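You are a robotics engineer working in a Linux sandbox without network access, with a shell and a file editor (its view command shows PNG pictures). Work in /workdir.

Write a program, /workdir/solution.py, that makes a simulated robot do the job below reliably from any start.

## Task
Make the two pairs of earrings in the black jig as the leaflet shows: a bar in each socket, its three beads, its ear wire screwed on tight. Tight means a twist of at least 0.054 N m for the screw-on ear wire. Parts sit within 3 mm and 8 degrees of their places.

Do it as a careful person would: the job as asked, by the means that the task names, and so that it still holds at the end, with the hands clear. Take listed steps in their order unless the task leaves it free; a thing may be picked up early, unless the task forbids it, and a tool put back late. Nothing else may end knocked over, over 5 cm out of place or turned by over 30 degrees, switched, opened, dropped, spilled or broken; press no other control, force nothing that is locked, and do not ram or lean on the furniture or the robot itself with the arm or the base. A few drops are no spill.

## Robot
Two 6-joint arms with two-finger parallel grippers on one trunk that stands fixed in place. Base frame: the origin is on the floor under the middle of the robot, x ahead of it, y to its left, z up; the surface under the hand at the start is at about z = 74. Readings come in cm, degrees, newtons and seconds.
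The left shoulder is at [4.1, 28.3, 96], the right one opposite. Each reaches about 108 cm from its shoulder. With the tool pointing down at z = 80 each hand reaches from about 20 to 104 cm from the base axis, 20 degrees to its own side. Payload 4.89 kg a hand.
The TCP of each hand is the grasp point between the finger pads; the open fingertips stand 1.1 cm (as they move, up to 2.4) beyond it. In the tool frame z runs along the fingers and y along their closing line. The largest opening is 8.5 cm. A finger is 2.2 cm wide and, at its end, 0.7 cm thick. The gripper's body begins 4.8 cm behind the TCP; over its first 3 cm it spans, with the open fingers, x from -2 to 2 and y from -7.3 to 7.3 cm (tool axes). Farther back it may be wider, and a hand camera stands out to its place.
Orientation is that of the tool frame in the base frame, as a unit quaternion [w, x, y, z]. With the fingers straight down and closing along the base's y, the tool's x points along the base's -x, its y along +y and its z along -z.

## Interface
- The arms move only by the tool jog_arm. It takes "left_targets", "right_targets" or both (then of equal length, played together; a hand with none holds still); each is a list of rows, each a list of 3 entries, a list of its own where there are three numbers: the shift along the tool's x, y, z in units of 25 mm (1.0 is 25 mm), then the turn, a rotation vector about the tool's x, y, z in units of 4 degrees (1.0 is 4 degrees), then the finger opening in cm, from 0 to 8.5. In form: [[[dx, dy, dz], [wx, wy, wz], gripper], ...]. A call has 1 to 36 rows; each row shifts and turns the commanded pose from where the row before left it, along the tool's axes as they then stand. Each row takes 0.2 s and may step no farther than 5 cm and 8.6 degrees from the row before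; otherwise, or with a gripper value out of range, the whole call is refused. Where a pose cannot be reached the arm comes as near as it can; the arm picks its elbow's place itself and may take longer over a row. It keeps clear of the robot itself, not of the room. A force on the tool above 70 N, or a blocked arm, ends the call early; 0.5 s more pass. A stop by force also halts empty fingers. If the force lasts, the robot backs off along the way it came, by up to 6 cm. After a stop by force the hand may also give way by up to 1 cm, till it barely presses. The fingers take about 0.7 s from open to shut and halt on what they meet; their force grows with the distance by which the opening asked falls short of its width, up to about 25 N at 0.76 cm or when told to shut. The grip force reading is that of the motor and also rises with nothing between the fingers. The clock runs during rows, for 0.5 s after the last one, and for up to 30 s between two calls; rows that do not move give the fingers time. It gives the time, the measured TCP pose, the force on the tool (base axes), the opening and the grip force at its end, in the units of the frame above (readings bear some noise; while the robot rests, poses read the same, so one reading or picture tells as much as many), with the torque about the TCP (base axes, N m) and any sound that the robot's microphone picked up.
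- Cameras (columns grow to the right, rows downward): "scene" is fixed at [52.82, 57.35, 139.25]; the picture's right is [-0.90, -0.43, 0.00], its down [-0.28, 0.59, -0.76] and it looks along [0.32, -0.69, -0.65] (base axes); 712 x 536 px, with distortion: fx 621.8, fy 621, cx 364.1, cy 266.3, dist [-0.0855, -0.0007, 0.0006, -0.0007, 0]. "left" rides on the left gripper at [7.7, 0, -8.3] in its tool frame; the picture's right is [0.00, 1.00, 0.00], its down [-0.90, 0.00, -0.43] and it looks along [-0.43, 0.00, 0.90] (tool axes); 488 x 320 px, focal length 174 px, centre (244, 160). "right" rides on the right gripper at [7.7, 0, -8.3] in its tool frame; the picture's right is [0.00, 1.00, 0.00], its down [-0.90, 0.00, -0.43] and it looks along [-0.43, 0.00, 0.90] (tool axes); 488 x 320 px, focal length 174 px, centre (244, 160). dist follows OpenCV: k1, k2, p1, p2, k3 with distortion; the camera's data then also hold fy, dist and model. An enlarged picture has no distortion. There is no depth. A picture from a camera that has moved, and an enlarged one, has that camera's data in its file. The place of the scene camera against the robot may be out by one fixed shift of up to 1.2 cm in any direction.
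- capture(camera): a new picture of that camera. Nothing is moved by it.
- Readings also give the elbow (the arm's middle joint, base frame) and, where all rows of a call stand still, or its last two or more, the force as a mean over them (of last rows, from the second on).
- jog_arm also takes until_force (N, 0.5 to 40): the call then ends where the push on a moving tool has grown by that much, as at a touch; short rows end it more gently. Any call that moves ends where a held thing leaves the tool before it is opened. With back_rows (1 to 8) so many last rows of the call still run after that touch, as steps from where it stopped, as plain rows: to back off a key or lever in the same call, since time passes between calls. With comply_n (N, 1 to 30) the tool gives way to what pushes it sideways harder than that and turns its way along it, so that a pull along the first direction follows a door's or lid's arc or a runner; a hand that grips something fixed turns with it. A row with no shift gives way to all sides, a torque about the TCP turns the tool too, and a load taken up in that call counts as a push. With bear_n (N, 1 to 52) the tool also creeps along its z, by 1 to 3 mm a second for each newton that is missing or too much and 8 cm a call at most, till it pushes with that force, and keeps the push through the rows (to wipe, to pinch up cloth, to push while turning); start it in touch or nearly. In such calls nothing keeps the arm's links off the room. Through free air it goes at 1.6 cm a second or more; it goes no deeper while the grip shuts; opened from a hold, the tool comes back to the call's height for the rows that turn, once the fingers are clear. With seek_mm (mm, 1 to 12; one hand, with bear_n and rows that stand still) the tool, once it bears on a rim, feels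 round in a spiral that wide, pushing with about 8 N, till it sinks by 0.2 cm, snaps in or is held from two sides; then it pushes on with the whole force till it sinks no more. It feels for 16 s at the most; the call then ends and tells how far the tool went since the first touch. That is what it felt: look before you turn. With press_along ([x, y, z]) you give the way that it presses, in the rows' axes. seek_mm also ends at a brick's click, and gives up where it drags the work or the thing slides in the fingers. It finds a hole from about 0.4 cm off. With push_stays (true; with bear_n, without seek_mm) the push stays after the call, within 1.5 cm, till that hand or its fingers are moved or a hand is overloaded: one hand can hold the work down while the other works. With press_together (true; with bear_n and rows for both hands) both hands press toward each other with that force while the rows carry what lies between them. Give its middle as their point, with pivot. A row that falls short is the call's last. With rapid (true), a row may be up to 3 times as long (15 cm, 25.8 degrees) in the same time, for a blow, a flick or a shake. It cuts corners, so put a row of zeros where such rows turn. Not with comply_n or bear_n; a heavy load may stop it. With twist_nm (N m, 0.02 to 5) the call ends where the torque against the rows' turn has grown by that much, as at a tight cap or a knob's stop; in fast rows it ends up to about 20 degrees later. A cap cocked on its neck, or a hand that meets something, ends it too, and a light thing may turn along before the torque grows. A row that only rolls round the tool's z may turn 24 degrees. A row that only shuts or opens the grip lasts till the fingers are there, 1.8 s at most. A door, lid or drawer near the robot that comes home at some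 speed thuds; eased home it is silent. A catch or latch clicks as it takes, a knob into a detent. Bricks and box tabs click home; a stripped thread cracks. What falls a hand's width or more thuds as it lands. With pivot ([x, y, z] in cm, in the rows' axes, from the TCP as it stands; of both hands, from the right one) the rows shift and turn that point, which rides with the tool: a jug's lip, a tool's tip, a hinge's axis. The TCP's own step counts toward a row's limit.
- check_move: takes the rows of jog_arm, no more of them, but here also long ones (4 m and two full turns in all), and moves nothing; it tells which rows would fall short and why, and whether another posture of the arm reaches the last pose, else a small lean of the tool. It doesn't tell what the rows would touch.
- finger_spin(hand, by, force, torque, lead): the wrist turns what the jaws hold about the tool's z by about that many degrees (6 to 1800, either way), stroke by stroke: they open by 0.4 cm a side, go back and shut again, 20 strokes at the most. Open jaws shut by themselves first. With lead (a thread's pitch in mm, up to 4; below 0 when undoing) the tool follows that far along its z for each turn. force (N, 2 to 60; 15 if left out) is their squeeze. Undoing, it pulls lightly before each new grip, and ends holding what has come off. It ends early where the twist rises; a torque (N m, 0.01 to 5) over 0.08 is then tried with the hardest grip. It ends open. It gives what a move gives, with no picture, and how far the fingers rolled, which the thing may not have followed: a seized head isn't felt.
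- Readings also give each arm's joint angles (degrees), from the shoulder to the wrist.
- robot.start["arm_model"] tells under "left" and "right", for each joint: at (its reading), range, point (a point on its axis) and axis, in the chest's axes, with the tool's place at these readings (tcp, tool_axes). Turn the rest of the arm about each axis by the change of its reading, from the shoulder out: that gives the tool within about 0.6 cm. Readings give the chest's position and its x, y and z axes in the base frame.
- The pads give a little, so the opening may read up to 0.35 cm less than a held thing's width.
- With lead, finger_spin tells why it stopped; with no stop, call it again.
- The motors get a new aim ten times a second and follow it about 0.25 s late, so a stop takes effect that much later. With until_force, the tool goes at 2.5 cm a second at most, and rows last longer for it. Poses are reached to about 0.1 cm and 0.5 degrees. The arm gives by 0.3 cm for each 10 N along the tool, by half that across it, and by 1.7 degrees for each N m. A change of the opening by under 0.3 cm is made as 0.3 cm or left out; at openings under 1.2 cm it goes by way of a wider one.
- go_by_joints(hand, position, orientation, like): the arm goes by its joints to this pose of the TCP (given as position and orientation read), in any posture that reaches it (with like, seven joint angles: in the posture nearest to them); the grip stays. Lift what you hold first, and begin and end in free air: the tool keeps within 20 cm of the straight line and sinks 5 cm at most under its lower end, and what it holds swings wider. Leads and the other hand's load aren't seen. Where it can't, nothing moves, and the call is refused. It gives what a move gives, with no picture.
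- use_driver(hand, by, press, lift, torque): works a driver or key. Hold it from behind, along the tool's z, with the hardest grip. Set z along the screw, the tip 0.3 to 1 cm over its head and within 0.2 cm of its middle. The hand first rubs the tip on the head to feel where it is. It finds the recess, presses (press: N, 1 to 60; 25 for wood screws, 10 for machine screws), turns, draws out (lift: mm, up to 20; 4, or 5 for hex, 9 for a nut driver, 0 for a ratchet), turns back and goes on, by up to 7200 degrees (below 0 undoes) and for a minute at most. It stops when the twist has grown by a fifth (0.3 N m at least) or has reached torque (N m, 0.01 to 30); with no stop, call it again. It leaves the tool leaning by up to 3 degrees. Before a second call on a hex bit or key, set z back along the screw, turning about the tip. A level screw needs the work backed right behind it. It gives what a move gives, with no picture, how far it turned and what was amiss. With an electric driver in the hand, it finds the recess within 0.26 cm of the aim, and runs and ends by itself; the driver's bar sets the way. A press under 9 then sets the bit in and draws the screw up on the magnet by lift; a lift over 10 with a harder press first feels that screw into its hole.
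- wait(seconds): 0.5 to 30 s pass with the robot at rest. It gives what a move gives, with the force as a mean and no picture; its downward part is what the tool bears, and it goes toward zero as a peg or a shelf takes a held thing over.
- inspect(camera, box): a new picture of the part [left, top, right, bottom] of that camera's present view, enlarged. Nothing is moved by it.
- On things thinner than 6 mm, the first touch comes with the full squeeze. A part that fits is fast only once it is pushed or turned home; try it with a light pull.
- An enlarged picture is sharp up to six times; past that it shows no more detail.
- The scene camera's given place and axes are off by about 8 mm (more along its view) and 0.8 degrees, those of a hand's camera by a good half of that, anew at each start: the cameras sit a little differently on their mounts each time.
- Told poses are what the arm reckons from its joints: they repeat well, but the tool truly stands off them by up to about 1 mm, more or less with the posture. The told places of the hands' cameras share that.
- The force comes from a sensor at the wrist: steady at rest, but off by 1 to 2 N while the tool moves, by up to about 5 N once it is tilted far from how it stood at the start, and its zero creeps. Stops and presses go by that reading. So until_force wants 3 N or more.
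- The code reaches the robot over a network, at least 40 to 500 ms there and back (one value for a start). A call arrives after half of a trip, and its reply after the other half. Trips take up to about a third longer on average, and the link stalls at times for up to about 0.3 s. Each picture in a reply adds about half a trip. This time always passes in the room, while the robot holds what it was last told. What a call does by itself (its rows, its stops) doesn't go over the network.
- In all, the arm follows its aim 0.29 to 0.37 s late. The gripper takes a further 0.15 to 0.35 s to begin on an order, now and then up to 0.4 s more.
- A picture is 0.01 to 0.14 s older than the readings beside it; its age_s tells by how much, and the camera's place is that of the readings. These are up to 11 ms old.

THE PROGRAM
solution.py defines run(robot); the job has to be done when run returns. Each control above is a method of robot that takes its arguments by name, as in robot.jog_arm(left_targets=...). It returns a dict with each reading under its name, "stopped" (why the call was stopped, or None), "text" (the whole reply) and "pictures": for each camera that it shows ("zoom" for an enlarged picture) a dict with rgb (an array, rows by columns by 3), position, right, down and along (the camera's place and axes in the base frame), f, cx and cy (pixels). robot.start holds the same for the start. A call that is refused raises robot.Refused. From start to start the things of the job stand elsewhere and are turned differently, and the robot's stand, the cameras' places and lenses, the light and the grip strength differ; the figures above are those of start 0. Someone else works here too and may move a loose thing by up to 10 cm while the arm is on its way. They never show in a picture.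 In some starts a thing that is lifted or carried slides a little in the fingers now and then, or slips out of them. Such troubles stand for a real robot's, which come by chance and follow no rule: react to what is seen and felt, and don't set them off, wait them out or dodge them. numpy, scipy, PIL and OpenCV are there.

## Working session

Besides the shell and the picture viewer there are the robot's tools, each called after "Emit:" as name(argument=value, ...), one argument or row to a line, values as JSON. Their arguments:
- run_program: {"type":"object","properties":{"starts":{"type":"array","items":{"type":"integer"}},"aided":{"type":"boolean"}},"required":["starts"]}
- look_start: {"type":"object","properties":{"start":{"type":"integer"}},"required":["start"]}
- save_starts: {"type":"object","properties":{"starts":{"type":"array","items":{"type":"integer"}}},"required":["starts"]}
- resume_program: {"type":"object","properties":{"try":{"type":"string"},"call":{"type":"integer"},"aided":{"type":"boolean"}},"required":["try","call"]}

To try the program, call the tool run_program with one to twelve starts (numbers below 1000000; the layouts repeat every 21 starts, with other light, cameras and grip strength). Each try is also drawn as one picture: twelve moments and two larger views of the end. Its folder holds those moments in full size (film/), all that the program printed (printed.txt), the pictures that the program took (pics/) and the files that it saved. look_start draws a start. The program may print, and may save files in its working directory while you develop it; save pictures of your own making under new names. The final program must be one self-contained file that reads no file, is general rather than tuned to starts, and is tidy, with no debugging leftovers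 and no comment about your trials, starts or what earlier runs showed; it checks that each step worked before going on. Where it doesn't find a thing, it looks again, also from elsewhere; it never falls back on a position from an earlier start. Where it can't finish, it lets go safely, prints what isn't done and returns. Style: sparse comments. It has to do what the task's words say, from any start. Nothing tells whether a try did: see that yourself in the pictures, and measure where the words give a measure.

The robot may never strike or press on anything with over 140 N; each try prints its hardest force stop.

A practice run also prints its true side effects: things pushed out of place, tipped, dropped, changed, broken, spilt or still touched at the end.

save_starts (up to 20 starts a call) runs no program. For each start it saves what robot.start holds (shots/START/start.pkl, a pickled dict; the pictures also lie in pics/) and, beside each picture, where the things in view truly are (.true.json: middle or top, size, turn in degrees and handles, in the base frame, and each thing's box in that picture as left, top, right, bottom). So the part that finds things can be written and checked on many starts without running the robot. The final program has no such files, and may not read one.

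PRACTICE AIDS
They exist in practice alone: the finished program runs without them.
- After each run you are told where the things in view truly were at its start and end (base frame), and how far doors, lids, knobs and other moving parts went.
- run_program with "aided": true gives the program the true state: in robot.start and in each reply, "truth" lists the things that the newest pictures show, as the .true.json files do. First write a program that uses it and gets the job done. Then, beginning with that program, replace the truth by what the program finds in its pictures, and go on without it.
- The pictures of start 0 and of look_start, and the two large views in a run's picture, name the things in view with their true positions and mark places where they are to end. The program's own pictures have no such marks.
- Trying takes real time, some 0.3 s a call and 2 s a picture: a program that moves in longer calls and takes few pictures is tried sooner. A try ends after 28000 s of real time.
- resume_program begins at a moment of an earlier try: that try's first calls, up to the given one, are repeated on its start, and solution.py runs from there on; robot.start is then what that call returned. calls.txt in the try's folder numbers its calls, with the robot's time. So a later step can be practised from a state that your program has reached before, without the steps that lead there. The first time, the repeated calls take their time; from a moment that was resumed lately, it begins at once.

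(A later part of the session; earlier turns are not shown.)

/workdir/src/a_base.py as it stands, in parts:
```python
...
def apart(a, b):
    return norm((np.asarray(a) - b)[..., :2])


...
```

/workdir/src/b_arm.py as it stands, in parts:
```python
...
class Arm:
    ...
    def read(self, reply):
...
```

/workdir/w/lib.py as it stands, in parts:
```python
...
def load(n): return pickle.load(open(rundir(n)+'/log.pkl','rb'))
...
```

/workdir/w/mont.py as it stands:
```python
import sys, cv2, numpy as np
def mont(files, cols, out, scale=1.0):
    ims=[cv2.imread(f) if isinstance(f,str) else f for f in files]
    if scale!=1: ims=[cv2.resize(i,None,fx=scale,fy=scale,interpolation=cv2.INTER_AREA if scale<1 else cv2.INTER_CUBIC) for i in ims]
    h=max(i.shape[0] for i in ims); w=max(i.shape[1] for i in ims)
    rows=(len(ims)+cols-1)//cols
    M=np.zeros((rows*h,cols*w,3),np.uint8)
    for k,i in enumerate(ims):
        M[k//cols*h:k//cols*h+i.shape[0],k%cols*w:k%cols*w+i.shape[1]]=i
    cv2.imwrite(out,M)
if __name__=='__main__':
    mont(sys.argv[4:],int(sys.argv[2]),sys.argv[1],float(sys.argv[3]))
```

```bash
cd /workdir && cat > w/truth.py <<'E'
exec(open('/workdir/w/lib.py').read())
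r=sys.argv[1].split('_'); L=[l for l in load((int(r[0]),int(r[1]))) if l[0]!='tag']
xy=np.array(eval(sys.argv[4])); last=None
for i in range(int(sys.argv[2]),min(int(sys.argv[3])+1,len(L))):
    n,kw,d=L[i]
    T=d.get('truth') or []
    T=T['things'] if isinstance(T,dict) else T
    s=' | '.join(f"{t['name'].split()[-1][:4]} {t['centre'][0]:.1f},{t['centre'][1]:.1f},{t['centre'][2]:.1f} y{t['yaw']:.0f} t{t['tilt']}" for t in sorted(T,key=lambda t:(t['name'][0]!='e',t['centre'][2])) if apart(t['centre'][:2],xy)<2.2)
    if s and s!=last: print(i,n[:3],s)
    last=s or last
E
python3 w/truth.py 28_0 120 350 "(84.15,1.95)" | cut -c1-175; python3 w/truth.py 28_4 136 345 "(84.15,7.05)" | cut -c1-175
```

```text
120 ins bar 84.2,2.0,78.8 y-90 t0 | bico 84.2,2.1,83.2 y-23 t1
121 jog bar 84.2,2.0,78.8 y-90 t0 | bico 84.1,2.0,82.8 y-23 t0
122 jog bar 84.2,2.0,78.8 y-90 t0 | bico 84.1,2.0,81.6 y-23 t0
123 jog bar 84.2,2.0,78.8 y-90 t0 | bico 84.1,2.1,77.9 y-23 t0
134 jog bar 84.2,2.0,78.8 y-90 t0 | bico 84.1,2.1,77.9 y-23 t0 | rond 83.7,2.1,83.0 y114 t5
137 jog bar 84.2,2.0,78.8 y-90 t0 | bico 84.1,2.1,77.9 y-23 t0 | rond 84.0,2.0,83.0 y114 t4
138 jog bar 84.2,2.0,78.8 y-90 t0 | bico 84.1,2.1,77.9 y-23 t0 | rond 84.1,2.1,82.4 y114 t4
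139 jog bar 84.2,2.0,78.8 y-90 t1 | bico 84.1,2.1,77.9 y-23 t1 | rond 84.0,2.1,81.2 y114 t4
140 jog bar 84.2,2.0,78.8 y-90 t0 | bico 84.1,2.0,77.8 y-23 t1 | rond 84.1,2.0,79.0 y114 t2
141 ins bar 84.2,2.0,78.8 y-90 t0 | bico 84.1,2.0,77.8 y-23 t2 | rond 84.1,2.0,79.0 y114 t2
142 jog bar 84.2,2.0,78.8 y-90 t0 | bico 84.2,2.0,77.9 y-23 t0 | rond 84.2,2.0,79.1 y114 t0
154 jog bar 84.2,2.0,78.8 y-90 t0 | bico 84.2,2.0,77.9 y-23 t0 | rond 84.2,1.9,79.1 y114 t0
155 jog bar 84.2,2.0,78.8 y-90 t0 | bico 84.2,2.0,77.9 y-23 t0 | rond 84.2,1.9,79.1 y114 t0 | bico 84.2,1.9,83.7 y43 t27
158 jog bar 84.2,2.0,78.8 y-90 t0 | bico 84.2,2.0,77.9 y-23 t0 | rond 84.2,1.9,79.1 y114 t0 | bico 83.8,1.9,83.7 y44 t4
159 jog bar 84.2,2.0,78.8 y-90 t0 | bico 84.2,2.0,77.9 y-23 t0 | rond 84.2,1.9,79.1 y114 t0 | bico 83.9,1.8,83.1 y44 t4
160 jog bar 84.4,2.1,78.8 y-90 t4 | bico 84.3,2.1,77.9 y-23 t4 | rond 84.3,2.0,79.1 y114 t4 | bico 83.8,1.9,82.0 y44 t4
161 jog bar 84.5,1.8,78.8 y-92 t9 | bico 84.4,1.9,78.0 y-26 t9 | rond 84.6,1.8,79.1 y112 t9 | bico 83.8,1.8,80.4 y44 t4
162 ins bar 84.5,1.8,78.8 y-92 t9 | bico 84.4,1.9,78.0 y-26 t9 | rond 84.6,1.9,79.1 y112 t9 | bico 83.8,1.8,80.4 y44 t4
163 jog bar 84.2,2.0,78.8 y-91 t0 | bico 84.2,2.0,77.9 y-25 t0 | rond 84.2,2.1,79.1 y113 t0
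187 jog bar 84.2,2.0,78.8 y-91 t0 | bico 84.2,2.0,77.9 y-25 t0 | rond 84.2,2.1,79.1 y113 t0 | bico 84.1,2.0,83.3 y46 t1
190 jog bar 84.2,2.0,78.8 y-91 t0 | bico 84.2,2.0,77.9 y-25 t0 | rond 84.2,2.1,79.1 y113 t0 | bico 84.1,2.1,82.8 y46 t1
191 jog bar 84.2,2.0,78.8 y-91 t0 | bico 84.2,2.1,77.9 y-25 t0 | rond 84.2,2.1,79.1 y113 t0 | bico 84.2,2.1,81.6 y46 t1
192 jog bar 84.2,2.0,78.8 y-91 t0 | bico 84.2,2.1,77.8 y-25 t0 | rond 84.3,2.1,79.0 y113 t2 | bico 84.2,2.1,80.2 y46 t2
194 jog bar 84.2,2.0,78.8 y-91 t0 | bico 84.2,2.0,77.9 y-25 t0 | rond 84.3,2.0,79.1 y113 t0 | bico 84.3,2.1,80.3 y46 t0
225 jog bar 84.1,2.0,78.8 y-90 t1 | bico 84.1,2.0,77.9 y-24 t0 | rond 84.2,2.0,79.1 y113 t0 | bico 84.1,2.0,80.3 y46 t0
226 jog bar 84.2,2.0,78.8 y-90 t0 | bico 84.1,2.0,77.9 y-24 t0 | rond 84.2,2.0,79.1 y113 t0 | bico 84.2,2.0,80.3 y46 t0
232 jog bar 84.1,2.0,78.8 y-90 t2 | bico 84.0,2.0,77.9 y-18 t1 | rond 84.1,2.1,79.1 y113 t1 | bico 84.0,2.0,80.3 y46 t1
233 jog bar 84.1,2.1,78.8 y-90 t2 | bico 84.1,2.1,77.9 y-18 t1 | rond 84.1,2.1,79.1 y113 t1 | bico 84.1,2.1,80.3 y46 t1
235 jog bar 84.1,2.0,78.8 y-90 t0 | bico 84.1,2.0,77.9 y-18 t1 | rond 84.1,2.1,79.1 y113 t1 | bico 84.1,2.0,80.3 y46 t1
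236 jog bar 84.1,2.0,78.8 y-90 t1 | bico 84.1,2.0,77.9 y-18 t1 | rond 84.1,2.1,79.1 y113 t1 | bico 84.0,2.0,80.3 y46 t1
237 jog bar 84.0,2.2,78.8 y-95 t6 | bico 84.1,2.1,78.0 y-18 t1 | rond 84.0,2.1,79.2 y113 t5 | bico 83.9,2.3,80.4 y46 t5
238 jog bar 84.1,2.0,78.8 y-90 t2 | bico 84.0,2.0,77.9 y-18 t1 | rond 84.0,2.0,79.1 y113 t1 | bico 84.0,2.0,80.3 y45 t1
239 jog bar 84.0,2.2,78.8 y-95 t6 | bico 84.1,2.1,77.9 y-19 t1 | rond 84.0,2.1,79.2 y113 t5 | bico 83.9,2.2,80.4 y46 t5
240 jog bar 84.1,2.0,78.8 y-91 t1 | bico 84.1,2.0,77.9 y-19 t1 | rond 84.0,2.1,79.1 y113 t1 | bico 84.0,2.1,80.3 y46 t1
241 jog bar 84.0,2.2,78.8 y-95 t6 | bico 84.1,2.1,78.0 y-19 t1 | rond 84.0,2.1,79.2 y113 t6 | bico 83.9,2.2,80.4 y46 t6
242 jog bar 84.1,2.0,78.8 y-91 t1 | bico 84.1,2.1,77.9 y-19 t1 | rond 84.0,2.1,79.1 y114 t1 | bico 84.0,2.0,80.3 y46 t1
243 jog bar 84.0,2.1,78.8 y-98 t5 | bico 84.1,2.1,77.9 y-19 t1 | rond 84.0,2.1,79.2 y114 t5 | bico 83.9,2.2,80.4 y47 t5
244 jog bar 84.1,2.0,78.8 y-91 t1 | bico 84.1,2.0,77.9 y-19 t1 | rond 84.0,2.0,79.1 y114 t1 | bico 84.0,2.0,80.3 y46 t1
245 jog bar 84.0,2.1,78.8 y-98 t5 | bico 84.1,2.1,77.9 y-19 t1 | rond 84.0,2.1,79.2 y114 t4 | bico 84.0,2.2,80.4 y47 t4
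246 jog bar 84.1,2.0,78.8 y-92 t3 | bico 84.0,2.0,77.9 y-19 t1 | rond 84.0,2.1,79.1 y114 t1 | bico 84.0,2.1,80.3 y47 t1
247 jog bar 84.0,2.1,78.8 y-94 t5 | bico 84.1,2.1,78.0 y-19 t1 | rond 84.0,2.1,79.2 y114 t4 | bico 83.9,2.2,80.4 y46 t4
248 jog bar 84.1,2.0,78.8 y-91 t1 | bico 84.1,2.0,77.9 y-19 t1 | rond 84.0,2.0,79.1 y114 t1 | bico 84.0,2.0,80.3 y47 t1
249 jog bar 84.0,2.1,78.8 y-98 t5 | bico 84.1,2.1,77.9 y-19 t1 | rond 84.0,2.1,79.2 y115 t5 | bico 84.0,2.2,80.4 y47 t5
250 jog bar 84.1,2.0,78.8 y-91 t2 | bico 84.1,2.1,77.9 y-19 t1 | rond 84.0,2.1,79.1 y116 t1 | bico 84.0,2.1,80.3 y48 t1
251 jog bar 84.0,2.1,78.8 y-94 t5 | bico 84.1,2.1,78.0 y-19 t1 | rond 84.0,2.1,79.2 y116 t5 | bico 84.0,2.2,80.4 y48 t5
252 jog bar 84.1,2.0,78.8 y-91 t2 | bico 84.0,2.1,77.9 y-19 t1 | rond 84.0,2.1,79.1 y116 t1 | bico 84.0,2.0,80.3 y48 t1
253 jog bar 84.0,2.1,78.8 y-95 t5 | bico 84.1,2.1,78.0 y-19 t1 | rond 84.0,2.1,79.2 y116 t5 | bico 83.9,2.2,80.4 y49 t5
254 jog bar 84.1,2.0,78.8 y-91 t2 | bico 84.1,2.0,77.9 y-19 t1 | rond 84.0,2.0,79.1 y116 t1 | bico 84.0,2.0,80.3 y48 t1
255 jog bar 84.0,2.2,78.8 y-97 t5 | bico 84.1,2.1,77.9 y-19 t1 | rond 84.0,2.1,79.2 y116 t5 | bico 83.9,2.2,80.4 y48 t5
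256 jog bar 84.1,2.0,78.8 y-90 t1 | bico 84.1,2.0,77.9 y-19 t1 | rond 84.0,2.0,79.1 y115 t1 | bico 84.0,2.0,80.3 y48 t1
257 jog bar 84.0,2.1,78.8 y-98 t5 | bico 84.0,2.1,77.9 y-20 t3 | rond 84.0,2.1,79.1 y114 t4 | bico 83.9,2.2,80.3 y47 t4
258 jog bar 84.1,2.0,78.8 y-90 t3 | bico 84.0,2.0,77.9 y-20 t3 | rond 84.0,2.1,79.1 y114 t3 | bico 83.9,2.1,80.3 y46 t3
259 jog bar 84.0,2.1,78.8 y-97 t4 | bico 84.1,2.1,77.9 y-21 t3 | rond 84.0,2.1,79.1 y114 t3 | bico 84.0,2.1,80.3 y46 t3
261 jog bar 84.1,2.1,78.8 y-97 t3 | bico 84.1,2.1,77.9 y-22 t2 | rond 84.0,2.1,79.1 y113 t2 | bico 84.0,2.1,80.3 y45 t2
262 jog bar 84.0,2.1,78.8 y-97 t3 | bico 84.1,2.1,77.9 y-21 t2 | rond 84.0,2.1,79.1 y113 t2 | bico 84.0,2.1,80.3 y45 t2
263 jog bar 84.1,1.9,78.9 y172 t3 | bico 84.1,2.0,77.9 y-112 t3 | rond 84.1,1.9,79.1 y23 t3 | bico 84.0,1.9,80.3 y-46 t3
264 jog bar 84.1,2.0,78.9 y167 t2 | bico 84.1,2.0,78.0 y-117 t2 | rond 84.1,2.0,79.1 y18 t2 | bico 84.0,2.0,80.3 y-50 t2
265 jog bar 84.1,2.0,78.9 y165 t1 | bico 84.2,2.0,78.0 y-118 t2 | rond 84.1,2.0,79.2 y17 t2 | bico 84.1,2.0,80.3 y-52 t2
266 jog bar 84.2,2.0,78.8 y146 t0 | bico 84.2,2.0,77.9 y-138 t0 | rond 84.2,2.0,79.1 y-3 t1 | bico 84.2,2.0,80.3 y-71 t1
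272 jog bar 84.2,1.9,78.8 y146 t1 | bico 84.2,2.0,77.9 y-137 t2 | rond 84.2,1.9,79.1 y-2 t2 | bico 84.2,1.9,80.3 y-71 t2
273 jog bar 84.2,1.9,78.8 y147 t2 | bico 84.2,1.9,77.9 y-137 t2 | rond 84.2,1.9,79.1 y-2 t2 | bico 84.1,1.9,80.3 y-70 t2
274 ins bar 84.2,1.9,78.8 y147 t1 | bico 84.2,1.9,77.9 y-137 t2 | rond 84.2,1.9,79.1 y-2 t2 | bico 84.1,1.9,80.3 y-70 t2
275 jog bar 84.4,1.8,79.1 y146 t11 | bico 84.3,1.9,78.2 y-137 t10 | rond 84.5,1.8,79.4 y-2 t10 | bico 84.7,1.7,80.5 y-72 t10
276 jog bar 84.4,1.8,79.1 y146 t11 | bico 84.3,1.9,78.2 y-137 t10 | rond 84.5,1.8,79.4 y-2 t10 | bico 84.6,1.7,80.5 y-72 t10
278 jog bar 84.4,1.8,79.1 y146 t11 | bico 84.3,1.9,78.2 y-137 t10 | rond 84.5,1.8,79.4 y-2 t10 | bico 84.6,1.7,80.5 y-71 t10
279 jog bar 83.6,2.1,79.0 y79 t14 | bico 83.9,2.0,78.1 y156 t14 | rond 83.6,2.1,79.3 y-70 t14 | bico 83.3,2.2,80.4 y-137 t15
280 jog bar 83.9,1.9,79.1 y82 t7 | bico 84.0,1.8,78.2 y158 t7 | rond 83.8,1.8,79.3 y-67 t7 | bico 83.7,1.8,80.5 y-135 t7
281 jog bar 84.2,1.8,79.2 y-11 t2 | bico 84.1,1.8,78.2 y66 t2 | rond 84.2,1.8,79.4 y-159 t2 | bico 84.3,1.8,80.6 y133 t2
282 jog bar 84.2,1.9,79.2 y-11 t2 | bico 84.1,1.9,78.2 y66 t2 | rond 84.2,1.9,79.4 y-159 t2 | bico 84.3,1.9,80.6 y133 t2
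283 jog bar 84.0,1.9,79.2 y170 t3 | bico 84.1,1.9,78.3 y-113 t3 | rond 84.0,1.9,79.5 y22 t3 | bico 83.9,1.9,80.7 y-46 t3
284 jog bar 84.0,1.9,79.2 y170 t3 | bico 84.0,1.9,78.3 y-113 t3 | rond 84.0,1.9,79.5 y22 t3 | bico 83.9,1.9,80.7 y-46 t3
285 jog bar 84.2,1.8,79.2 y-12 t1 | bico 84.1,1.8,78.3 y66 t1 | rond 84.1,1.8,79.5 y-159 t1 | bico 84.2,1.8,80.7 y132 t1
286 jog bar 84.2,1.9,79.3 y-11 t1 | bico 84.1,1.9,78.4 y66 t1 | rond 84.1,1.9,79.5 y-159 t1 | bico 84.2,1.9,80.7 y133 t1
287 jog bar 84.0,1.9,79.3 y170 t1 | bico 84.0,1.9,78.4 y-113 t1 | rond 84.0,1.9,79.5 y22 t2 | bico 84.0,1.9,80.7 y-46 t2
288 jog bar 84.0,1.9,79.3 y170 t1 | bico 84.0,1.9,78.4 y-113 t1 | rond 84.0,1.9,79.6 y23 t1 | bico 84.0,1.9,80.8 y-46 t1
289 jog bar 84.1,1.9,79.3 y-12 t1 | bico 84.0,1.9,78.4 y66 t1 | rond 84.0,1.9,79.6 y-159 t1 | bico 84.1,1.8,80.8 y133 t1
290 jog bar 84.1,1.9,79.3 y-12 t1 | bico 84.0,1.9,78.4 y66 t1 | rond 84.0,1.9,79.6 y-159 t1 | bico 84.1,1.9,80.8 y133 t1
291 jog bar 83.9,1.9,79.3 y169 t2 | bico 84.0,1.9,78.4 y-113 t2 | rond 84.0,1.9,79.6 y22 t2 | bico 84.0,1.9,80.8 y-46 t2
292 jog bar 83.9,1.9,79.3 y169 t2 | bico 83.9,1.9,78.4 y-112 t2 | rond 84.0,1.9,79.6 y23 t2 | bico 83.9,1.9,80.8 y-46 t2
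293 jog bar 84.0,1.9,79.3 y-12 t0 | bico 84.0,1.9,78.4 y67 t0 | rond 84.0,1.9,79.6 y-158 t1 | bico 84.0,1.9,80.8 y133 t0
294 jog bar 84.0,1.9,79.3 y-11 t0 | bico 84.0,1.9,78.4 y67 t0 | rond 84.0,1.9,79.6 y-158 t0 | bico 84.0,1.9,80.8 y134 t0
295 jog bar 83.9,1.9,79.3 y173 t3 | bico 83.9,1.9,78.4 y-108 t3 | rond 84.0,1.9,79.6 y27 t3 | bico 84.0,1.8,80.8 y-41 t3
296 jog bar 83.9,1.9,79.4 y173 t3 | bico 83.9,1.9,78.4 y-109 t3 | rond 83.9,1.9,79.6 y26 t3 | bico 84.0,1.8,80.8 y-42 t3
297 jog bar 84.0,1.9,79.3 y-12 t1 | bico 84.0,1.9,78.4 y67 t0 | rond 84.0,1.9,79.6 y-158 t0 | bico 84.0,1.9,80.8 y134 t0
298 jog bar 84.0,1.9,79.4 y-12 t1 | bico 84.0,1.9,78.4 y67 t0 | rond 84.0,1.9,79.6 y-158 t0 | bico 84.0,1.9,80.8 y134 t0
299 jog bar 84.0,1.7,79.3 y-105 t19 | bico 83.7,1.9,78.4 y-26 t19 | rond 84.1,1.7,79.6 y108 t19 | bico 84.4,1.5,80.7 y42 t19
300 jog bar 83.9,1.9,79.4 y-100 t11 | bico 83.7,1.9,78.5 y-22 t11 | rond 83.9,1.9,79.7 y113 t10 | bico 84.1,1.9,80.9 y46 t10
301 jog bar 83.8,1.9,79.3 y168 t1 | bico 83.8,1.9,78.4 y-112 t2 | rond 83.8,1.9,79.6 y23 t2 | bico 83.8,1.9,80.8 y-46 t2
303 jog bar 84.1,1.9,79.3 y-12 t1 | bico 84.0,1.9,78.4 y67 t1 | rond 84.1,1.9,79.6 y-158 t1 | bico 84.1,1.8,80.8 y134 t1
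304 jog bar 84.1,1.9,79.3 y-12 t1 | bico 84.0,1.9,78.4 y67 t1 | rond 84.1,1.9,79.6 y-158 t1 | bico 84.1,1.9,80.8 y134 t1
305 jog bar 83.9,1.9,79.3 y169 t1 | bico 84.0,1.9,78.4 y-112 t1 | rond 84.0,1.9,79.6 y24 t2 | bico 83.9,1.9,80.8 y-45 t2
306 jog bar 84.0,1.9,79.3 y169 t1 | bico 84.0,1.9,78.4 y-111 t1 | rond 84.0,1.9,79.6 y24 t1 | bico 83.9,1.9,80.8 y-45 t1
307 jog bar 84.1,1.9,79.3 y-12 t1 | bico 84.0,1.9,78.4 y68 t1 | rond 84.0,1.9,79.6 y-157 t1 | bico 84.1,1.8,80.8 y134 t1
308 jog bar 84.1,1.9,79.3 y-12 t1 | bico 84.0,1.9,78.4 y68 t1 | rond 84.0,1.9,79.6 y-157 t1 | bico 84.1,1.9,80.8 y135 t1
309 jog bar 83.9,1.9,79.3 y169 t1 | bico 84.0,1.9,78.4 y-111 t2 | rond 84.0,1.9,79.6 y24 t2 | bico 83.9,1.9,80.8 y-44 t2
310 jog bar 83.9,1.9,79.3 y169 t1 | bico 84.0,1.9,78.4 y-111 t1 | rond 84.0,1.9,79.6 y24 t1 | bico 83.9,1.9,80.8 y-44 t1
311 jog bar 84.1,1.9,79.3 y-12 t1 | bico 84.0,1.9,78.4 y68 t1 | rond 84.0,1.9,79.6 y-157 t1 | bico 84.1,1.9,80.8 y135 t1
313 jog bar 84.0,1.9,79.3 y169 t1 | bico 84.0,1.9,78.4 y-110 t2 | rond 84.0,1.9,79.6 y25 t2 | bico 84.0,1.8,80.8 y-43 t2
314 jog bar 84.0,1.9,79.4 y169 t1 | bico 84.0,1.9,78.4 y-110 t2 | rond 84.0,1.9,79.6 y25 t2 | bico 84.0,1.9,80.8 y-43 t2
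315 jog bar 84.0,1.9,79.4 y-12 t1 | bico 84.0,1.9,78.5 y69 t1 | rond 84.0,1.9,79.6 y-156 t2 | bico 84.1,1.9,80.8 y135 t1
316 jog bar 84.0,1.9,79.4 y-12 t1 | bico 84.0,1.9,78.4 y69 t1 | rond 84.0,1.9,79.6 y-156 t1 | bico 84.1,1.9,80.8 y136 t1
317 jog bar 84.0,1.9,79.3 y169 t1 | bico 84.0,1.9,78.4 y-110 t2 | rond 84.0,1.9,79.6 y25 t2 | bico 84.0,1.8,80.8 y-43 t2
318 jog bar 84.0,1.9,79.4 y169 t1 | bico 84.0,1.9,78.4 y-110 t2 | rond 84.0,1.9,79.6 y25 t2 | bico 83.9,1.9,80.8 y-43 t2
319 jog bar 84.0,1.9,79.3 y-12 t1 | bico 84.0,1.9,78.4 y69 t1 | rond 84.0,1.9,79.6 y-156 t1 | bico 84.0,1.9,80.8 y136 t1
320 jog bar 84.0,1.9,79.4 y-12 t1 | bico 84.0,1.9,78.4 y69 t1 | rond 84.0,1.9,79.6 y-156 t1 | bico 84.0,1.9,80.8 y136 t1
321 jog bar 84.0,1.8,79.4 y-165 t8 | bico 83.9,1.9,78.5 y-84 t8 | rond 84.0,1.8,79.6 y51 t8 | bico 84.1,1.7,80.8 y-16 t8
322 jog bar 84.0,1.8,79.3 y-163 t5 | bico 84.0,1.9,78.4 y-82 t6 | rond 84.0,1.8,79.6 y53 t6 | bico 84.1,1.7,80.8 y-15 t6
323 jog bar 83.9,1.9,79.3 y-12 t2 | bico 83.8,1.9,78.4 y70 t3 | rond 83.8,1.9,79.6 y-155 t3 | bico 83.9,1.9,80.8 y137 t3
324 jog bar 83.9,1.9,79.4 y-12 t2 | bico 83.8,1.9,78.4 y70 t3 | rond 83.8,1.9,79.6 y-155 t3 | bico 83.9,1.9,80.8 y137 t3
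325 jog bar 84.1,1.7,79.3 y-104 t20 | bico 83.8,1.9,78.5 y-20 t20 | rond 84.1,1.7,79.6 y112 t21 | bico 84.5,1.5,80.7 y47 t20
326 jog bar 84.0,1.8,79.4 y-104 t11 | bico 83.8,1.9,78.5 y-23 t12 | rond 84.0,1.9,79.7 y112 t12 | bico 84.2,1.8,80.8 y45 t12
327 jog bar 83.8,1.9,79.3 y168 t1 | bico 83.9,1.9,78.4 y-110 t1 | rond 83.9,1.9,79.6 y25 t1 | bico 83.8,1.9,80.8 y-43 t1
329 jog bar 84.1,1.8,79.4 y-12 t2 | bico 84.0,1.8,78.4 y70 t2 | rond 84.0,1.8,79.6 y-155 t2 | bico 84.1,1.8,80.8 y137 t2
330 jog bar 84.1,1.9,79.4 y-12 t2 | bico 84.0,1.9,78.4 y70 t2 | rond 84.1,1.9,79.6 y-155 t2 | bico 84.1,1.9,80.8 y137 t2
331 jog bar 84.1,1.9,79.3 y-12 t2 | bico 84.0,1.9,78.4 y70 t2 | rond 84.1,1.9,79.6 y-155 t2 | bico 84.1,1.9,80.8 y137 t2
332 jog bar 84.1,1.9,79.3 y-13 t2 | bico 84.0,1.9,78.4 y70 t2 | rond 84.1,1.9,79.6 y-155 t2 | bico 84.1,1.9,80.8 y137 t2
333 jog bar 84.1,1.9,78.8 y-30 t0 | bico 84.1,1.9,77.9 y53 t1 | rond 84.1,1.9,79.1 y-172 t1 | bico 84.1,1.9,80.3 y120 t1
339 jog bar 84.1,2.0,78.8 y-29 t1 | bico 84.1,2.0,77.9 y53 t1 | rond 84.1,2.0,79.1 y-172 t1 | bico 84.1,2.0,80.3 y120 t1
340 jog bar 84.2,1.9,78.8 y-29 t0 | bico 84.1,1.9,77.9 y53 t1 | rond 84.1,1.9,79.1 y-172 t1 | bico 84.1,1.9,80.3 y120 t1
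346 jog bar 84.2,2.0,78.8 y-30 t1 | bico 84.1,2.0,77.9 y53 t2 | rond 84.1,2.0,79.1 y-173 t2 | bico 84.1,2.0,80.3 y119 t2
347 jog bar 84.2,1.9,78.8 y-30 t0 | bico 84.1,1.9,77.9 y53 t0 | rond 84.1,1.9,79.1 y-173 t1 | bico 84.1,1.9,80.3 y119 t1
136 ins bar 84.2,7.0,78.8 y-90 t0 | bico 83.5,7.0,83.4 y67 t1
137 jog bar 84.2,7.0,78.8 y-90 t0 | bico 84.1,7.0,82.8 y67 t2
138 jog bar 84.2,7.0,78.8 y-90 t0 | bico 84.1,7.0,81.7 y67 t2
139 jog bar 84.2,7.0,78.8 y-90 t1 | bico 84.2,7.0,77.9 y67 t2
141 jog bar 84.2,7.0,78.8 y-90 t0 | bico 84.2,7.0,77.9 y67 t0
150 jog bar 84.2,7.0,78.8 y-90 t0 | bico 84.2,7.0,77.9 y67 t0 | rond 84.1,7.0,83.0 y-34 t4
151 ins bar 84.2,7.0,78.8 y-90 t0 | bico 84.2,7.0,77.9 y67 t0 | rond 84.1,7.0,83.1 y-34 t4
153 jog bar 84.2,7.0,78.8 y-90 t0 | bico 84.2,7.0,77.9 y67 t0 | rond 84.1,7.0,82.5 y-37 t4
154 jog bar 84.2,7.0,78.8 y-90 t1 | bico 84.2,7.0,77.9 y67 t1 | rond 84.1,7.0,81.4 y-37 t4
155 jog bar 84.2,7.0,78.8 y-90 t0 | bico 84.2,7.0,77.8 y67 t3 | rond 84.2,7.0,79.0 y-37 t4
157 jog bar 84.2,7.0,78.8 y-90 t0 | bico 84.2,7.0,77.9 y67 t0 | rond 84.1,7.0,79.1 y-37 t0
170 jog bar 84.2,7.0,78.8 y-90 t0 | bico 84.2,7.0,77.9 y67 t0 | rond 84.1,7.0,79.1 y-37 t0 | bico 84.2,7.1,83.4 y-167 t3
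173 jog bar 84.2,7.0,78.8 y-90 t0 | bico 84.2,7.0,77.9 y67 t0 | rond 84.1,7.0,79.1 y-37 t0 | bico 84.0,6.9,82.8 y-167 t3
174 jog bar 84.1,7.0,78.8 y-90 t1 | bico 84.2,6.9,77.9 y67 t1 | rond 84.0,7.0,79.1 y-37 t1 | bico 84.0,6.9,81.7 y-167 t3
175 jog bar 84.1,6.9,78.8 y-90 t2 | bico 84.1,6.9,77.8 y67 t2 | rond 84.0,6.9,79.0 y-37 t1 | bico 84.0,6.9,80.2 y-167 t3
177 jog bar 84.2,7.0,78.8 y-90 t0 | bico 84.2,6.9,77.9 y67 t0 | rond 84.1,7.0,79.1 y-37 t0 | bico 84.1,7.0,80.3 y-166 t0
190 jog bar 84.2,7.0,78.8 y-89 t0 | bico 84.1,6.9,77.9 y69 t0 | rond 84.1,7.0,79.1 y-34 t0 | bico 84.1,6.9,80.3 y-163 t0
199 jog bar 84.2,7.0,78.8 y-89 t0 | bico 84.1,6.9,77.9 y69 t0 | rond 84.1,7.0,79.1 y-34 t0 | bico 84.1,6.9,80.3 y-164 t0
200 jog bar 84.1,7.0,78.8 y-90 t1 | bico 84.1,6.9,77.9 y69 t0 | rond 84.1,7.0,79.1 y-34 t0 | bico 84.1,6.9,80.3 y-164 t0
202 jog bar 84.2,7.0,78.8 y-90 t0 | bico 84.1,6.9,77.9 y69 t0 | rond 84.1,7.0,79.1 y-34 t0 | bico 84.1,6.9,80.3 y-164 t0
204 jog bar 84.2,7.1,78.9 y-98 t2 | bico 84.1,7.0,78.0 y69 t0 | rond 84.1,7.1,79.2 y-34 t2 | bico 84.1,7.1,80.4 y-164 t2
205 jog bar 84.2,7.0,78.8 y-90 t0 | bico 84.1,6.9,77.9 y69 t0 | rond 84.1,7.0,79.1 y-34 t0 | bico 84.1,6.9,80.3 y-164 t0
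206 jog bar 84.2,7.1,78.8 y-98 t3 | bico 84.1,7.0,77.9 y69 t0 | rond 84.2,7.1,79.1 y-34 t2 | bico 84.2,7.1,80.3 y-164 t2
207 jog bar 84.2,7.0,78.8 y-90 t0 | bico 84.1,6.9,77.9 y69 t0 | rond 84.1,7.0,79.1 y-34 t0 | bico 84.1,6.9,80.3 y-164 t0
208 jog bar 84.2,7.1,78.8 y-97 t2 | bico 84.2,7.0,77.9 y69 t0 | rond 84.2,7.1,79.1 y-34 t2 | bico 84.1,7.1,80.3 y-164 t2
209 jog bar 84.2,7.0,78.8 y-90 t0 | bico 84.1,6.9,77.9 y69 t0 | rond 84.1,7.0,79.1 y-34 t0 | bico 84.1,6.9,80.3 y-164 t0
210 jog bar 84.2,7.1,78.8 y-97 t2 | bico 84.1,7.0,77.9 y69 t0 | rond 84.2,7.1,79.1 y-34 t2 | bico 84.1,7.1,80.3 y-164 t2
211 jog bar 84.2,7.0,78.8 y-90 t0 | bico 84.1,6.9,77.9 y69 t0 | rond 84.1,7.0,79.1 y-35 t0 | bico 84.1,6.9,80.3 y-164 t0
212 jog bar 84.2,7.1,78.8 y-95 t3 | bico 84.2,7.0,77.9 y69 t0 | rond 84.2,7.1,79.1 y-34 t3 | bico 84.1,7.1,80.3 y-164 t3
213 jog bar 84.2,7.0,78.8 y-92 t0 | bico 84.1,6.9,77.9 y69 t0 | rond 84.1,7.0,79.1 y-35 t0 | bico 84.1,7.0,80.3 y-164 t0
214 jog bar 84.2,7.1,78.8 y-98 t1 | bico 84.2,7.0,77.9 y69 t0 | rond 84.2,7.0,79.1 y-35 t1 | bico 84.2,7.0,80.3 y-164 t1
215 jog bar 84.2,7.0,78.8 y-92 t0 | bico 84.1,6.9,77.9 y69 t0 | rond 84.1,7.0,79.1 y-35 t0 | bico 84.1,7.0,80.3 y-164 t0
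216 jog bar 84.2,7.1,78.8 y-96 t3 | bico 84.2,7.0,77.9 y69 t0 | rond 84.2,7.1,79.2 y-35 t2 | bico 84.2,7.1,80.4 y-164 t2
217 jog bar 84.2,7.0,78.8 y-92 t0 | bico 84.1,6.9,77.9 y69 t0 | rond 84.2,7.0,79.1 y-35 t0 | bico 84.1,7.0,80.3 y-164 t0
218 jog bar 84.2,7.1,78.8 y-98 t2 | bico 84.2,7.0,77.9 y69 t0 | rond 84.2,7.1,79.1 y-35 t2 | bico 84.2,7.1,80.3 y-164 t2
219 jog bar 84.2,7.0,78.8 y-91 t0 | bico 84.1,6.9,77.9 y69 t0 | rond 84.1,7.0,79.1 y-35 t0 | bico 84.1,7.0,80.3 y-164 t0
220 jog bar 84.2,7.1,78.8 y-97 t3 | bico 84.2,7.0,77.9 y69 t0 | rond 84.2,7.1,79.2 y-35 t2 | bico 84.2,7.1,80.4 y-164 t2
221 jog bar 84.2,7.0,78.8 y-90 t0 | bico 84.1,6.9,77.9 y69 t0 | rond 84.1,7.0,79.1 y-35 t0 | bico 84.1,6.9,80.3 y-164 t0
222 jog bar 84.2,7.1,78.8 y-97 t2 | bico 84.1,7.0,77.9 y69 t0 | rond 84.1,7.1,79.1 y-45 t2 | bico 84.1,7.1,80.3 y-174 t2
223 jog bar 84.2,7.0,78.8 y-90 t0 | bico 84.1,6.9,77.9 y69 t0 | rond 84.1,7.0,79.1 y-45 t0 | bico 84.1,7.0,80.3 y-174 t0
224 jog bar 84.2,7.1,78.8 y-95 t2 | bico 84.1,7.0,77.9 y69 t0 | rond 84.1,7.1,79.1 y-45 t2 | bico 84.1,7.1,80.3 y-175 t2
225 jog bar 84.2,7.0,78.8 y-90 t0 | bico 84.1,6.9,77.9 y69 t0 | rond 84.1,7.0,79.1 y-45 t0 | bico 84.1,7.0,80.3 y-175 t0
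226 jog bar 84.2,7.0,78.8 y-96 t1 | bico 84.1,7.0,77.9 y69 t0 | rond 84.1,7.0,79.1 y-45 t0 | bico 84.1,7.0,80.3 y-175 t0
227 jog bar 84.1,7.0,78.8 y-96 t1 | bico 84.1,6.9,77.9 y69 t0 | rond 84.1,7.0,79.1 y-45 t0 | bico 84.1,7.0,80.3 y-175 t0
228 jog bar 84.1,7.0,78.8 y-96 t1 | bico 84.1,7.0,77.9 y68 t0 | rond 84.1,7.0,79.1 y-45 t0 | bico 84.1,7.0,80.3 y-175 t0
229 jog bar 84.1,7.0,78.8 y-96 t1 | bico 84.1,6.9,77.9 y68 t0 | rond 84.1,7.0,79.1 y-45 t0 | bico 84.1,7.0,80.3 y-175 t0
230 jog bar 84.1,7.0,78.9 y-101 t3 | bico 84.1,6.9,77.9 y64 t2 | rond 84.0,7.0,79.1 y-50 t3 | bico 84.0,6.9,80.3 y-180 t3
231 jog bar 84.1,7.0,78.9 y-98 t2 | bico 84.1,6.9,77.9 y66 t2 | rond 84.0,7.0,79.1 y-48 t2 | bico 84.0,7.0,80.3 y-177 t2
232 jog bar 84.1,7.1,78.9 y-100 t5 | bico 84.1,7.0,78.0 y65 t5 | rond 84.0,7.1,79.2 y-49 t5 | bico 83.9,7.2,80.4 y-179 t5
233 jog bar 84.0,7.1,78.9 y-98 t5 | bico 84.1,7.0,78.0 y66 t5 | rond 84.0,7.0,79.2 y-47 t5 | bico 83.9,7.1,80.4 y-177 t5
234 jog bar 84.1,7.1,78.9 y-100 t5 | bico 84.1,7.0,78.0 y65 t5 | rond 84.0,7.1,79.1 y-49 t5 | bico 83.9,7.1,80.3 y-178 t5
235 jog bar 84.0,7.0,78.9 y-99 t5 | bico 84.1,7.0,78.0 y66 t5 | rond 84.0,7.0,79.1 y-47 t5 | bico 83.9,7.0,80.3 y-177 t5
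236 jog bar 84.1,7.1,78.9 y-100 t5 | bico 84.1,7.0,78.0 y65 t5 | rond 84.0,7.1,79.2 y-49 t5 | bico 83.9,7.1,80.4 y-178 t5
237 jog bar 84.1,7.0,78.9 y-99 t4 | bico 84.1,7.0,78.0 y66 t5 | rond 84.0,7.0,79.2 y-47 t5 | bico 83.9,7.1,80.4 y-177 t5
238 jog bar 84.1,7.1,78.9 y-100 t5 | bico 84.1,7.0,78.0 y65 t5 | rond 84.0,7.1,79.2 y-48 t5 | bico 83.9,7.1,80.4 y-178 t5
239 jog bar 84.1,7.0,78.9 y-99 t5 | bico 84.1,7.0,78.0 y66 t5 | rond 84.0,7.0,79.2 y-47 t5 | bico 83.9,7.1,80.4 y-177 t5
240 jog bar 84.1,7.1,78.9 y-100 t5 | bico 84.1,7.0,78.0 y65 t5 | rond 84.0,7.1,79.2 y-48 t5 | bico 83.9,7.1,80.4 y-178 t5
241 jog bar 84.1,7.0,78.9 y-99 t5 | bico 84.1,7.0,78.0 y66 t5 | rond 84.0,7.0,79.2 y-47 t5 | bico 83.9,7.1,80.4 y-177 t5
242 jog bar 84.1,7.1,78.9 y-100 t5 | bico 84.1,7.0,78.0 y65 t5 | rond 84.0,7.1,79.2 y-48 t5 | bico 83.9,7.1,80.4 y-178 t5
243 jog bar 84.1,7.0,78.9 y-99 t5 | bico 84.1,7.0,78.0 y66 t5 | rond 84.0,7.0,79.2 y-47 t5 | bico 83.9,7.1,80.4 y-177 t5
244 jog bar 84.1,7.1,78.9 y-101 t5 | bico 84.1,7.0,78.0 y65 t5 | rond 84.0,7.1,79.2 y-48 t5 | bico 83.9,7.1,80.4 y-178 t5
245 jog bar 84.1,7.1,78.9 y-99 t5 | bico 84.1,7.0,78.0 y67 t5 | rond 84.0,7.0,79.2 y-47 t5 | bico 83.9,7.1,80.4 y-177 t5
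246 jog bar 84.1,7.1,78.9 y-101 t5 | bico 84.1,7.0,78.0 y66 t5 | rond 84.0,7.1,79.2 y-48 t5 | bico 83.9,7.1,80.4 y-178 t5
247 jog bar 84.1,7.0,78.9 y-100 t5 | bico 84.1,7.0,78.0 y67 t5 | rond 84.0,7.0,79.2 y-47 t5 | bico 83.9,7.1,80.4 y-176 t5
248 jog bar 84.1,7.1,78.9 y-101 t5 | bico 84.1,7.0,78.0 y66 t5 | rond 84.0,7.1,79.2 y-48 t5 | bico 83.9,7.1,80.4 y-178 t5
249 jog bar 84.1,7.0,78.9 y-100 t5 | bico 84.1,7.0,78.0 y67 t5 | rond 84.0,7.0,79.2 y-47 t5 | bico 83.9,7.1,80.4 y-176 t5
250 jog bar 84.1,7.1,78.9 y-101 t5 | bico 84.1,7.0,78.0 y66 t5 | rond 84.0,7.1,79.2 y-48 t5 | bico 83.9,7.1,80.4 y-177 t5
251 jog bar 84.1,7.0,78.9 y-100 t5 | bico 84.1,7.0,78.0 y67 t5 | rond 84.0,7.0,79.2 y-47 t5 | bico 83.9,7.1,80.4 y-176 t5
252 jog bar 84.1,7.1,78.9 y-101 t5 | bico 84.1,7.0,78.0 y66 t5 | rond 84.0,7.1,79.2 y-48 t5 | bico 83.9,7.1,80.4 y-177 t5
253 jog bar 84.1,7.0,78.9 y-100 t5 | bico 84.1,7.0,78.0 y67 t5 | rond 84.0,7.0,79.2 y-47 t5 | bico 83.9,7.1,80.4 y-176 t5
254 jog bar 84.1,7.1,78.9 y-101 t5 | bico 84.1,7.0,78.0 y65 t5 | rond 84.0,7.1,79.2 y-48 t5 | bico 83.9,7.1,80.4 y-177 t5
255 jog bar 84.1,7.1,78.9 y-100 t5 | bico 84.1,7.0,78.0 y67 t5 | rond 84.0,7.0,79.2 y-47 t5 | bico 83.9,7.1,80.4 y-176 t5
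258 jog bar 84.3,7.0,78.8 y-94 t0 | bico 84.3,6.9,77.9 y72 t0 | rond 84.3,6.9,79.1 y-41 t0 | bico 84.3,6.9,80.3 y-171 t0
264 jog bar 84.3,6.9,78.8 y-94 t3 | bico 84.3,6.8,77.9 y72 t2 | rond 84.2,6.8,79.1 y-41 t2 | bico 84.3,6.8,80.3 y-171 t2
269 jog bar 84.1,7.0,78.9 y-100 t4 | bico 84.1,6.9,77.9 y66 t4 | rond 84.0,7.0,79.1 y-47 t4 | bico 84.0,7.0,80.3 y-177 t4
270 jog bar 84.1,7.0,78.9 y-100 t4 | bico 84.1,6.9,77.9 y67 t4 | rond 84.0,7.0,79.1 y-47 t4 | bico 84.0,7.0,80.3 y-176 t4
271 jog bar 84.2,7.0,78.9 y-101 t3 | bico 84.2,6.9,78.0 y66 t4 | rond 84.1,7.0,79.1 y-47 t4 | bico 84.0,7.0,80.3 y-177 t4
272 jog bar 84.2,7.0,78.9 y-100 t3 | bico 84.2,6.9,78.0 y66 t4 | rond 84.1,6.9,79.2 y-47 t4 | bico 84.0,7.0,80.3 y-177 t4
273 jog bar 84.2,7.0,78.9 y-101 t4 | bico 84.2,6.9,78.0 y66 t4 | rond 84.1,7.0,79.2 y-48 t4 | bico 84.0,7.0,80.4 y-177 t4
274 jog bar 84.1,7.0,78.9 y-100 t4 | bico 84.2,6.9,78.0 y66 t4 | rond 84.1,6.9,79.2 y-47 t4 | bico 84.0,6.9,80.4 y-177 t4
275 jog bar 84.2,7.0,78.9 y-101 t4 | bico 84.2,6.9,78.0 y66 t4 | rond 84.1,7.0,79.2 y-48 t4 | bico 84.0,7.0,80.4 y-177 t4
276 jog bar 84.2,6.9,78.9 y-100 t4 | bico 84.2,6.9,78.0 y66 t4 | rond 84.1,6.9,79.2 y-47 t4 | bico 84.0,6.9,80.4 y-177 t4
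277 jog bar 84.2,7.0,78.9 y-101 t4 | bico 84.2,6.9,78.0 y66 t4 | rond 84.1,6.9,79.2 y-48 t4 | bico 84.0,7.0,80.4 y-177 t4
278 jog bar 84.1,6.9,78.9 y-100 t4 | bico 84.2,6.9,78.0 y66 t5 | rond 84.1,6.9,79.2 y-47 t4 | bico 84.0,6.9,80.4 y-177 t4
279 jog bar 84.2,7.0,78.9 y-101 t4 | bico 84.2,6.9,78.0 y66 t5 | rond 84.1,6.9,79.2 y-48 t5 | bico 84.0,7.0,80.4 y-177 t5
280 jog bar 84.1,6.9,78.9 y-100 t4 | bico 84.2,6.9,78.0 y66 t5 | rond 84.1,6.9,79.2 y-47 t5 | bico 84.0,6.9,80.4 y-177 t5
281 jog bar 84.2,6.9,78.9 y-101 t3 | bico 84.2,6.9,78.0 y66 t4 | rond 84.1,6.9,79.2 y-48 t4 | bico 84.1,7.0,80.4 y-177 t4
282 jog bar 84.2,6.9,78.9 y-100 t4 | bico 84.2,6.9,78.0 y66 t4 | rond 84.1,6.9,79.2 y-47 t4 | bico 84.0,6.9,80.4 y-177 t4
283 jog bar 84.2,7.0,78.9 y-101 t4 | bico 84.2,6.9,78.0 y66 t5 | rond 84.1,6.9,79.2 y-48 t5 | bico 84.0,7.0,80.4 y-177 t5
284 jog bar 84.2,6.9,78.9 y-100 t4 | bico 84.2,6.9,78.0 y66 t5 | rond 84.1,6.9,79.2 y-47 t5 | bico 84.0,6.9,80.4 y-177 t5
285 jog bar 84.2,7.0,78.9 y-101 t3 | bico 84.2,6.9,78.0 y66 t4 | rond 84.1,6.9,79.2 y-48 t4 | bico 84.1,7.0,80.4 y-177 t4
286 jog bar 84.2,6.9,78.9 y-100 t3 | bico 84.2,6.9,78.0 y66 t4 | rond 84.1,6.9,79.2 y-47 t4 | bico 84.1,7.0,80.4 y-177 t4
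287 jog bar 84.2,6.9,78.9 y-101 t3 | bico 84.2,6.9,78.0 y66 t4 | rond 84.1,6.9,79.2 y-48 t4 | bico 84.1,7.0,80.4 y-177 t4
288 jog bar 84.2,6.9,78.9 y-100 t3 | bico 84.2,6.9,78.0 y66 t4 | rond 84.1,6.9,79.2 y-47 t4 | bico 84.1,6.9,80.4 y-177 t4
289 jog bar 84.2,7.0,78.9 y-101 t4 | bico 84.2,6.9,78.0 y65 t5 | rond 84.1,6.9,79.2 y-48 t5 | bico 84.0,7.0,80.4 y-177 t5
290 jog bar 84.2,6.9,78.9 y-100 t4 | bico 84.2,6.9,78.0 y66 t5 | rond 84.1,6.9,79.2 y-47 t5 | bico 84.0,7.0,80.4 y-177 t5
291 jog bar 84.2,7.0,78.9 y-101 t3 | bico 84.2,6.9,78.0 y66 t4 | rond 84.1,6.9,79.2 y-48 t4 | bico 84.1,7.0,80.4 y-177 t4
292 jog bar 84.2,6.9,78.9 y-100 t3 | bico 84.2,6.9,78.0 y66 t4 | rond 84.1,6.9,79.2 y-47 t4 | bico 84.1,7.0,80.4 y-177 t4
293 jog bar 84.2,6.9,78.9 y-101 t3 | bico 84.2,6.9,78.0 y66 t4 | rond 84.1,6.9,79.2 y-48 t4 | bico 84.1,7.0,80.4 y-177 t4
294 jog bar 84.2,6.9,78.9 y-100 t3 | bico 84.2,6.9,78.0 y66 t4 | rond 84.1,6.9,79.2 y-47 t4 | bico 84.1,7.0,80.4 y-177 t4
295 jog bar 84.2,6.9,78.9 y-101 t4 | bico 84.2,6.9,78.0 y65 t5 | rond 84.1,6.9,79.2 y-48 t5 | bico 84.0,7.0,80.4 y-177 t5
296 jog bar 84.2,6.9,78.9 y-100 t4 | bico 84.2,6.9,78.0 y66 t5 | rond 84.1,6.9,79.2 y-47 t5 | bico 84.0,6.9,80.4 y-177 t5
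297 jog bar 84.2,6.9,78.9 y-100 t4 | bico 84.2,6.9,78.0 y66 t4 | rond 84.1,6.9,79.2 y-47 t4 | bico 84.1,7.0,80.4 y-176 t4
298 jog bar 84.2,6.9,78.9 y-99 t4 | bico 84.2,6.9,78.0 y67 t4 | rond 84.1,6.9,79.2 y-47 t4 | bico 84.1,7.0,80.4 y-176 t4
299 jog bar 84.2,6.9,78.9 y-100 t3 | bico 84.2,6.8,78.0 y66 t4 | rond 84.2,6.9,79.2 y-47 t4 | bico 84.1,6.9,80.4 y-176 t4
300 jog bar 84.2,6.9,78.9 y-99 t4 | bico 84.2,6.9,78.0 y67 t4 | rond 84.1,6.9,79.2 y-46 t4 | bico 84.1,7.0,80.4 y-176 t4
301 jog bar 84.2,6.9,78.9 y-100 t3 | bico 84.2,6.9,78.0 y66 t4 | rond 84.2,6.9,79.2 y-47 t4 | bico 84.1,6.9,80.4 y-176 t3
302 jog bar 84.2,6.9,78.9 y-99 t3 | bico 84.2,6.9,78.0 y67 t4 | rond 84.1,6.9,79.2 y-46 t4 | bico 84.1,7.0,80.4 y-176 t4
303 jog bar 84.2,6.9,78.9 y-100 t3 | bico 84.2,6.8,78.0 y66 t4 | rond 84.1,6.9,79.2 y-47 t4 | bico 84.1,6.9,80.4 y-176 t4
304 jog bar 84.2,6.9,78.9 y-99 t4 | bico 84.2,6.8,78.0 y67 t4 | rond 84.1,6.9,79.2 y-46 t4 | bico 84.1,6.9,80.4 y-176 t4
305 jog bar 84.2,6.9,78.9 y-101 t4 | bico 84.2,6.9,78.0 y66 t4 | rond 84.1,6.9,79.2 y-47 t4 | bico 84.1,6.9,80.4 y-177 t4
306 jog bar 84.2,6.9,78.9 y-100 t4 | bico 84.2,6.9,78.0 y66 t4 | rond 84.1,6.9,79.2 y-47 t4 | bico 84.1,6.9,80.4 y-176 t4
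307 jog bar 84.2,7.0,78.9 y-101 t4 | bico 84.2,6.9,78.0 y65 t5 | rond 84.1,6.9,79.2 y-48 t5 | bico 84.0,7.0,80.4 y-177 t5
308 jog bar 84.2,6.9,78.9 y-101 t5 | bico 84.2,6.9,78.0 y66 t5 | rond 84.1,6.9,79.2 y-47 t5 | bico 84.0,6.9,80.4 y-176 t5
309 jog bar 84.3,6.9,78.9 y-100 t4 | bico 84.3,6.8,78.0 y66 t4 | rond 84.2,6.9,79.2 y-47 t4 | bico 84.1,6.9,80.4 y-176 t4
310 jog bar 84.2,6.9,78.9 y-100 t4 | bico 84.3,6.9,78.0 y67 t4 | rond 84.2,6.9,79.2 y-46 t4 | bico 84.1,7.0,80.4 y-176 t4
311 jog bar 84.3,6.9,78.9 y-100 t4 | bico 84.3,6.8,78.0 y67 t4 | rond 84.2,6.9,79.2 y-46 t4 | bico 84.1,6.9,80.4 y-176 t4
312 jog bar 84.2,6.9,78.9 y-100 t4 | bico 84.3,6.9,78.0 y67 t4 | rond 84.1,6.9,79.2 y-46 t4 | bico 84.1,7.0,80.4 y-175 t4
313 jog bar 84.3,6.9,78.9 y-100 t3 | bico 84.3,6.8,78.0 y67 t4 | rond 84.2,6.9,79.2 y-46 t4 | bico 84.1,6.9,80.4 y-176 t4
314 jog bar 84.2,6.9,78.9 y-100 t4 | bico 84.2,6.9,78.0 y67 t4 | rond 84.1,6.9,79.2 y-46 t4 | bico 84.1,7.0,80.4 y-175 t4
315 jog bar 84.3,6.9,78.9 y-100 t3 | bico 84.3,6.8,78.0 y67 t4 | rond 84.2,6.9,79.2 y-46 t3 | bico 84.1,6.9,80.4 y-175 t3
316 jog bar 84.2,6.9,78.9 y-100 t4 | bico 84.2,6.9,78.0 y67 t4 | rond 84.2,6.9,79.2 y-46 t4 | bico 84.1,6.9,80.4 y-175 t4
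317 jog bar 84.2,6.9,78.9 y-100 t3 | bico 84.2,6.8,78.0 y67 t4 | rond 84.2,6.9,79.2 y-46 t4 | bico 84.1,6.9,80.4 y-175 t4
318 jog bar 84.2,6.9,78.9 y-100 t4 | bico 84.2,6.8,78.0 y67 t4 | rond 84.1,6.9,79.2 y-46 t4 | bico 84.1,6.9,80.4 y-175 t4
319 jog bar 84.2,6.9,78.9 y-101 t5 | bico 84.2,6.9,78.0 y66 t5 | rond 84.1,6.9,79.2 y-47 t5 | bico 84.0,7.0,80.4 y-176 t5
320 jog bar 84.2,6.9,78.9 y-101 t5 | bico 84.2,6.9,78.0 y66 t5 | rond 84.1,6.9,79.2 y-47 t5 | bico 84.0,6.9,80.4 y-176 t5
323 jog bar 84.4,6.9,78.8 y-95 t0 | bico 84.4,6.8,77.9 y71 t0 | rond 84.3,6.8,79.1 y-42 t0 | bico 84.3,6.8,80.3 y-171 t0
332 jog bar 84.4,6.8,78.8 y-96 t1 | bico 84.4,6.8,77.9 y71 t0 | rond 84.3,6.8,79.1 y-42 t0 | bico 84.3,6.8,80.3 y-171 t0
337 jog bar 83.9,7.2,78.9 y-100 t14 | bico 84.1,7.0,78.0 y68 t14 | rond 83.8,7.1,79.1 y-46 t14 | bico 83.5,7.2,80.3 y-174 t14
338 jog bar 84.0,7.1,78.9 y-99 t13 | bico 84.1,6.9,78.0 y68 t13 | rond 83.9,7.0,79.1 y-46 t13 | bico 83.6,7.1,80.3 y-174 t12
340 jog bar 84.0,6.8,78.8 y-96 t11 | bico 84.2,6.8,77.9 y71 t11 | rond 83.9,6.8,79.1 y-43 t11 | bico 83.7,6.7,80.3 y-172 t11
341 jog bar 84.0,6.8,78.8 y-96 t12 | bico 84.2,6.8,77.9 y71 t12 | rond 83.9,6.7,79.1 y-43 t11 | bico 83.7,6.6,80.3 y-172 t11
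```

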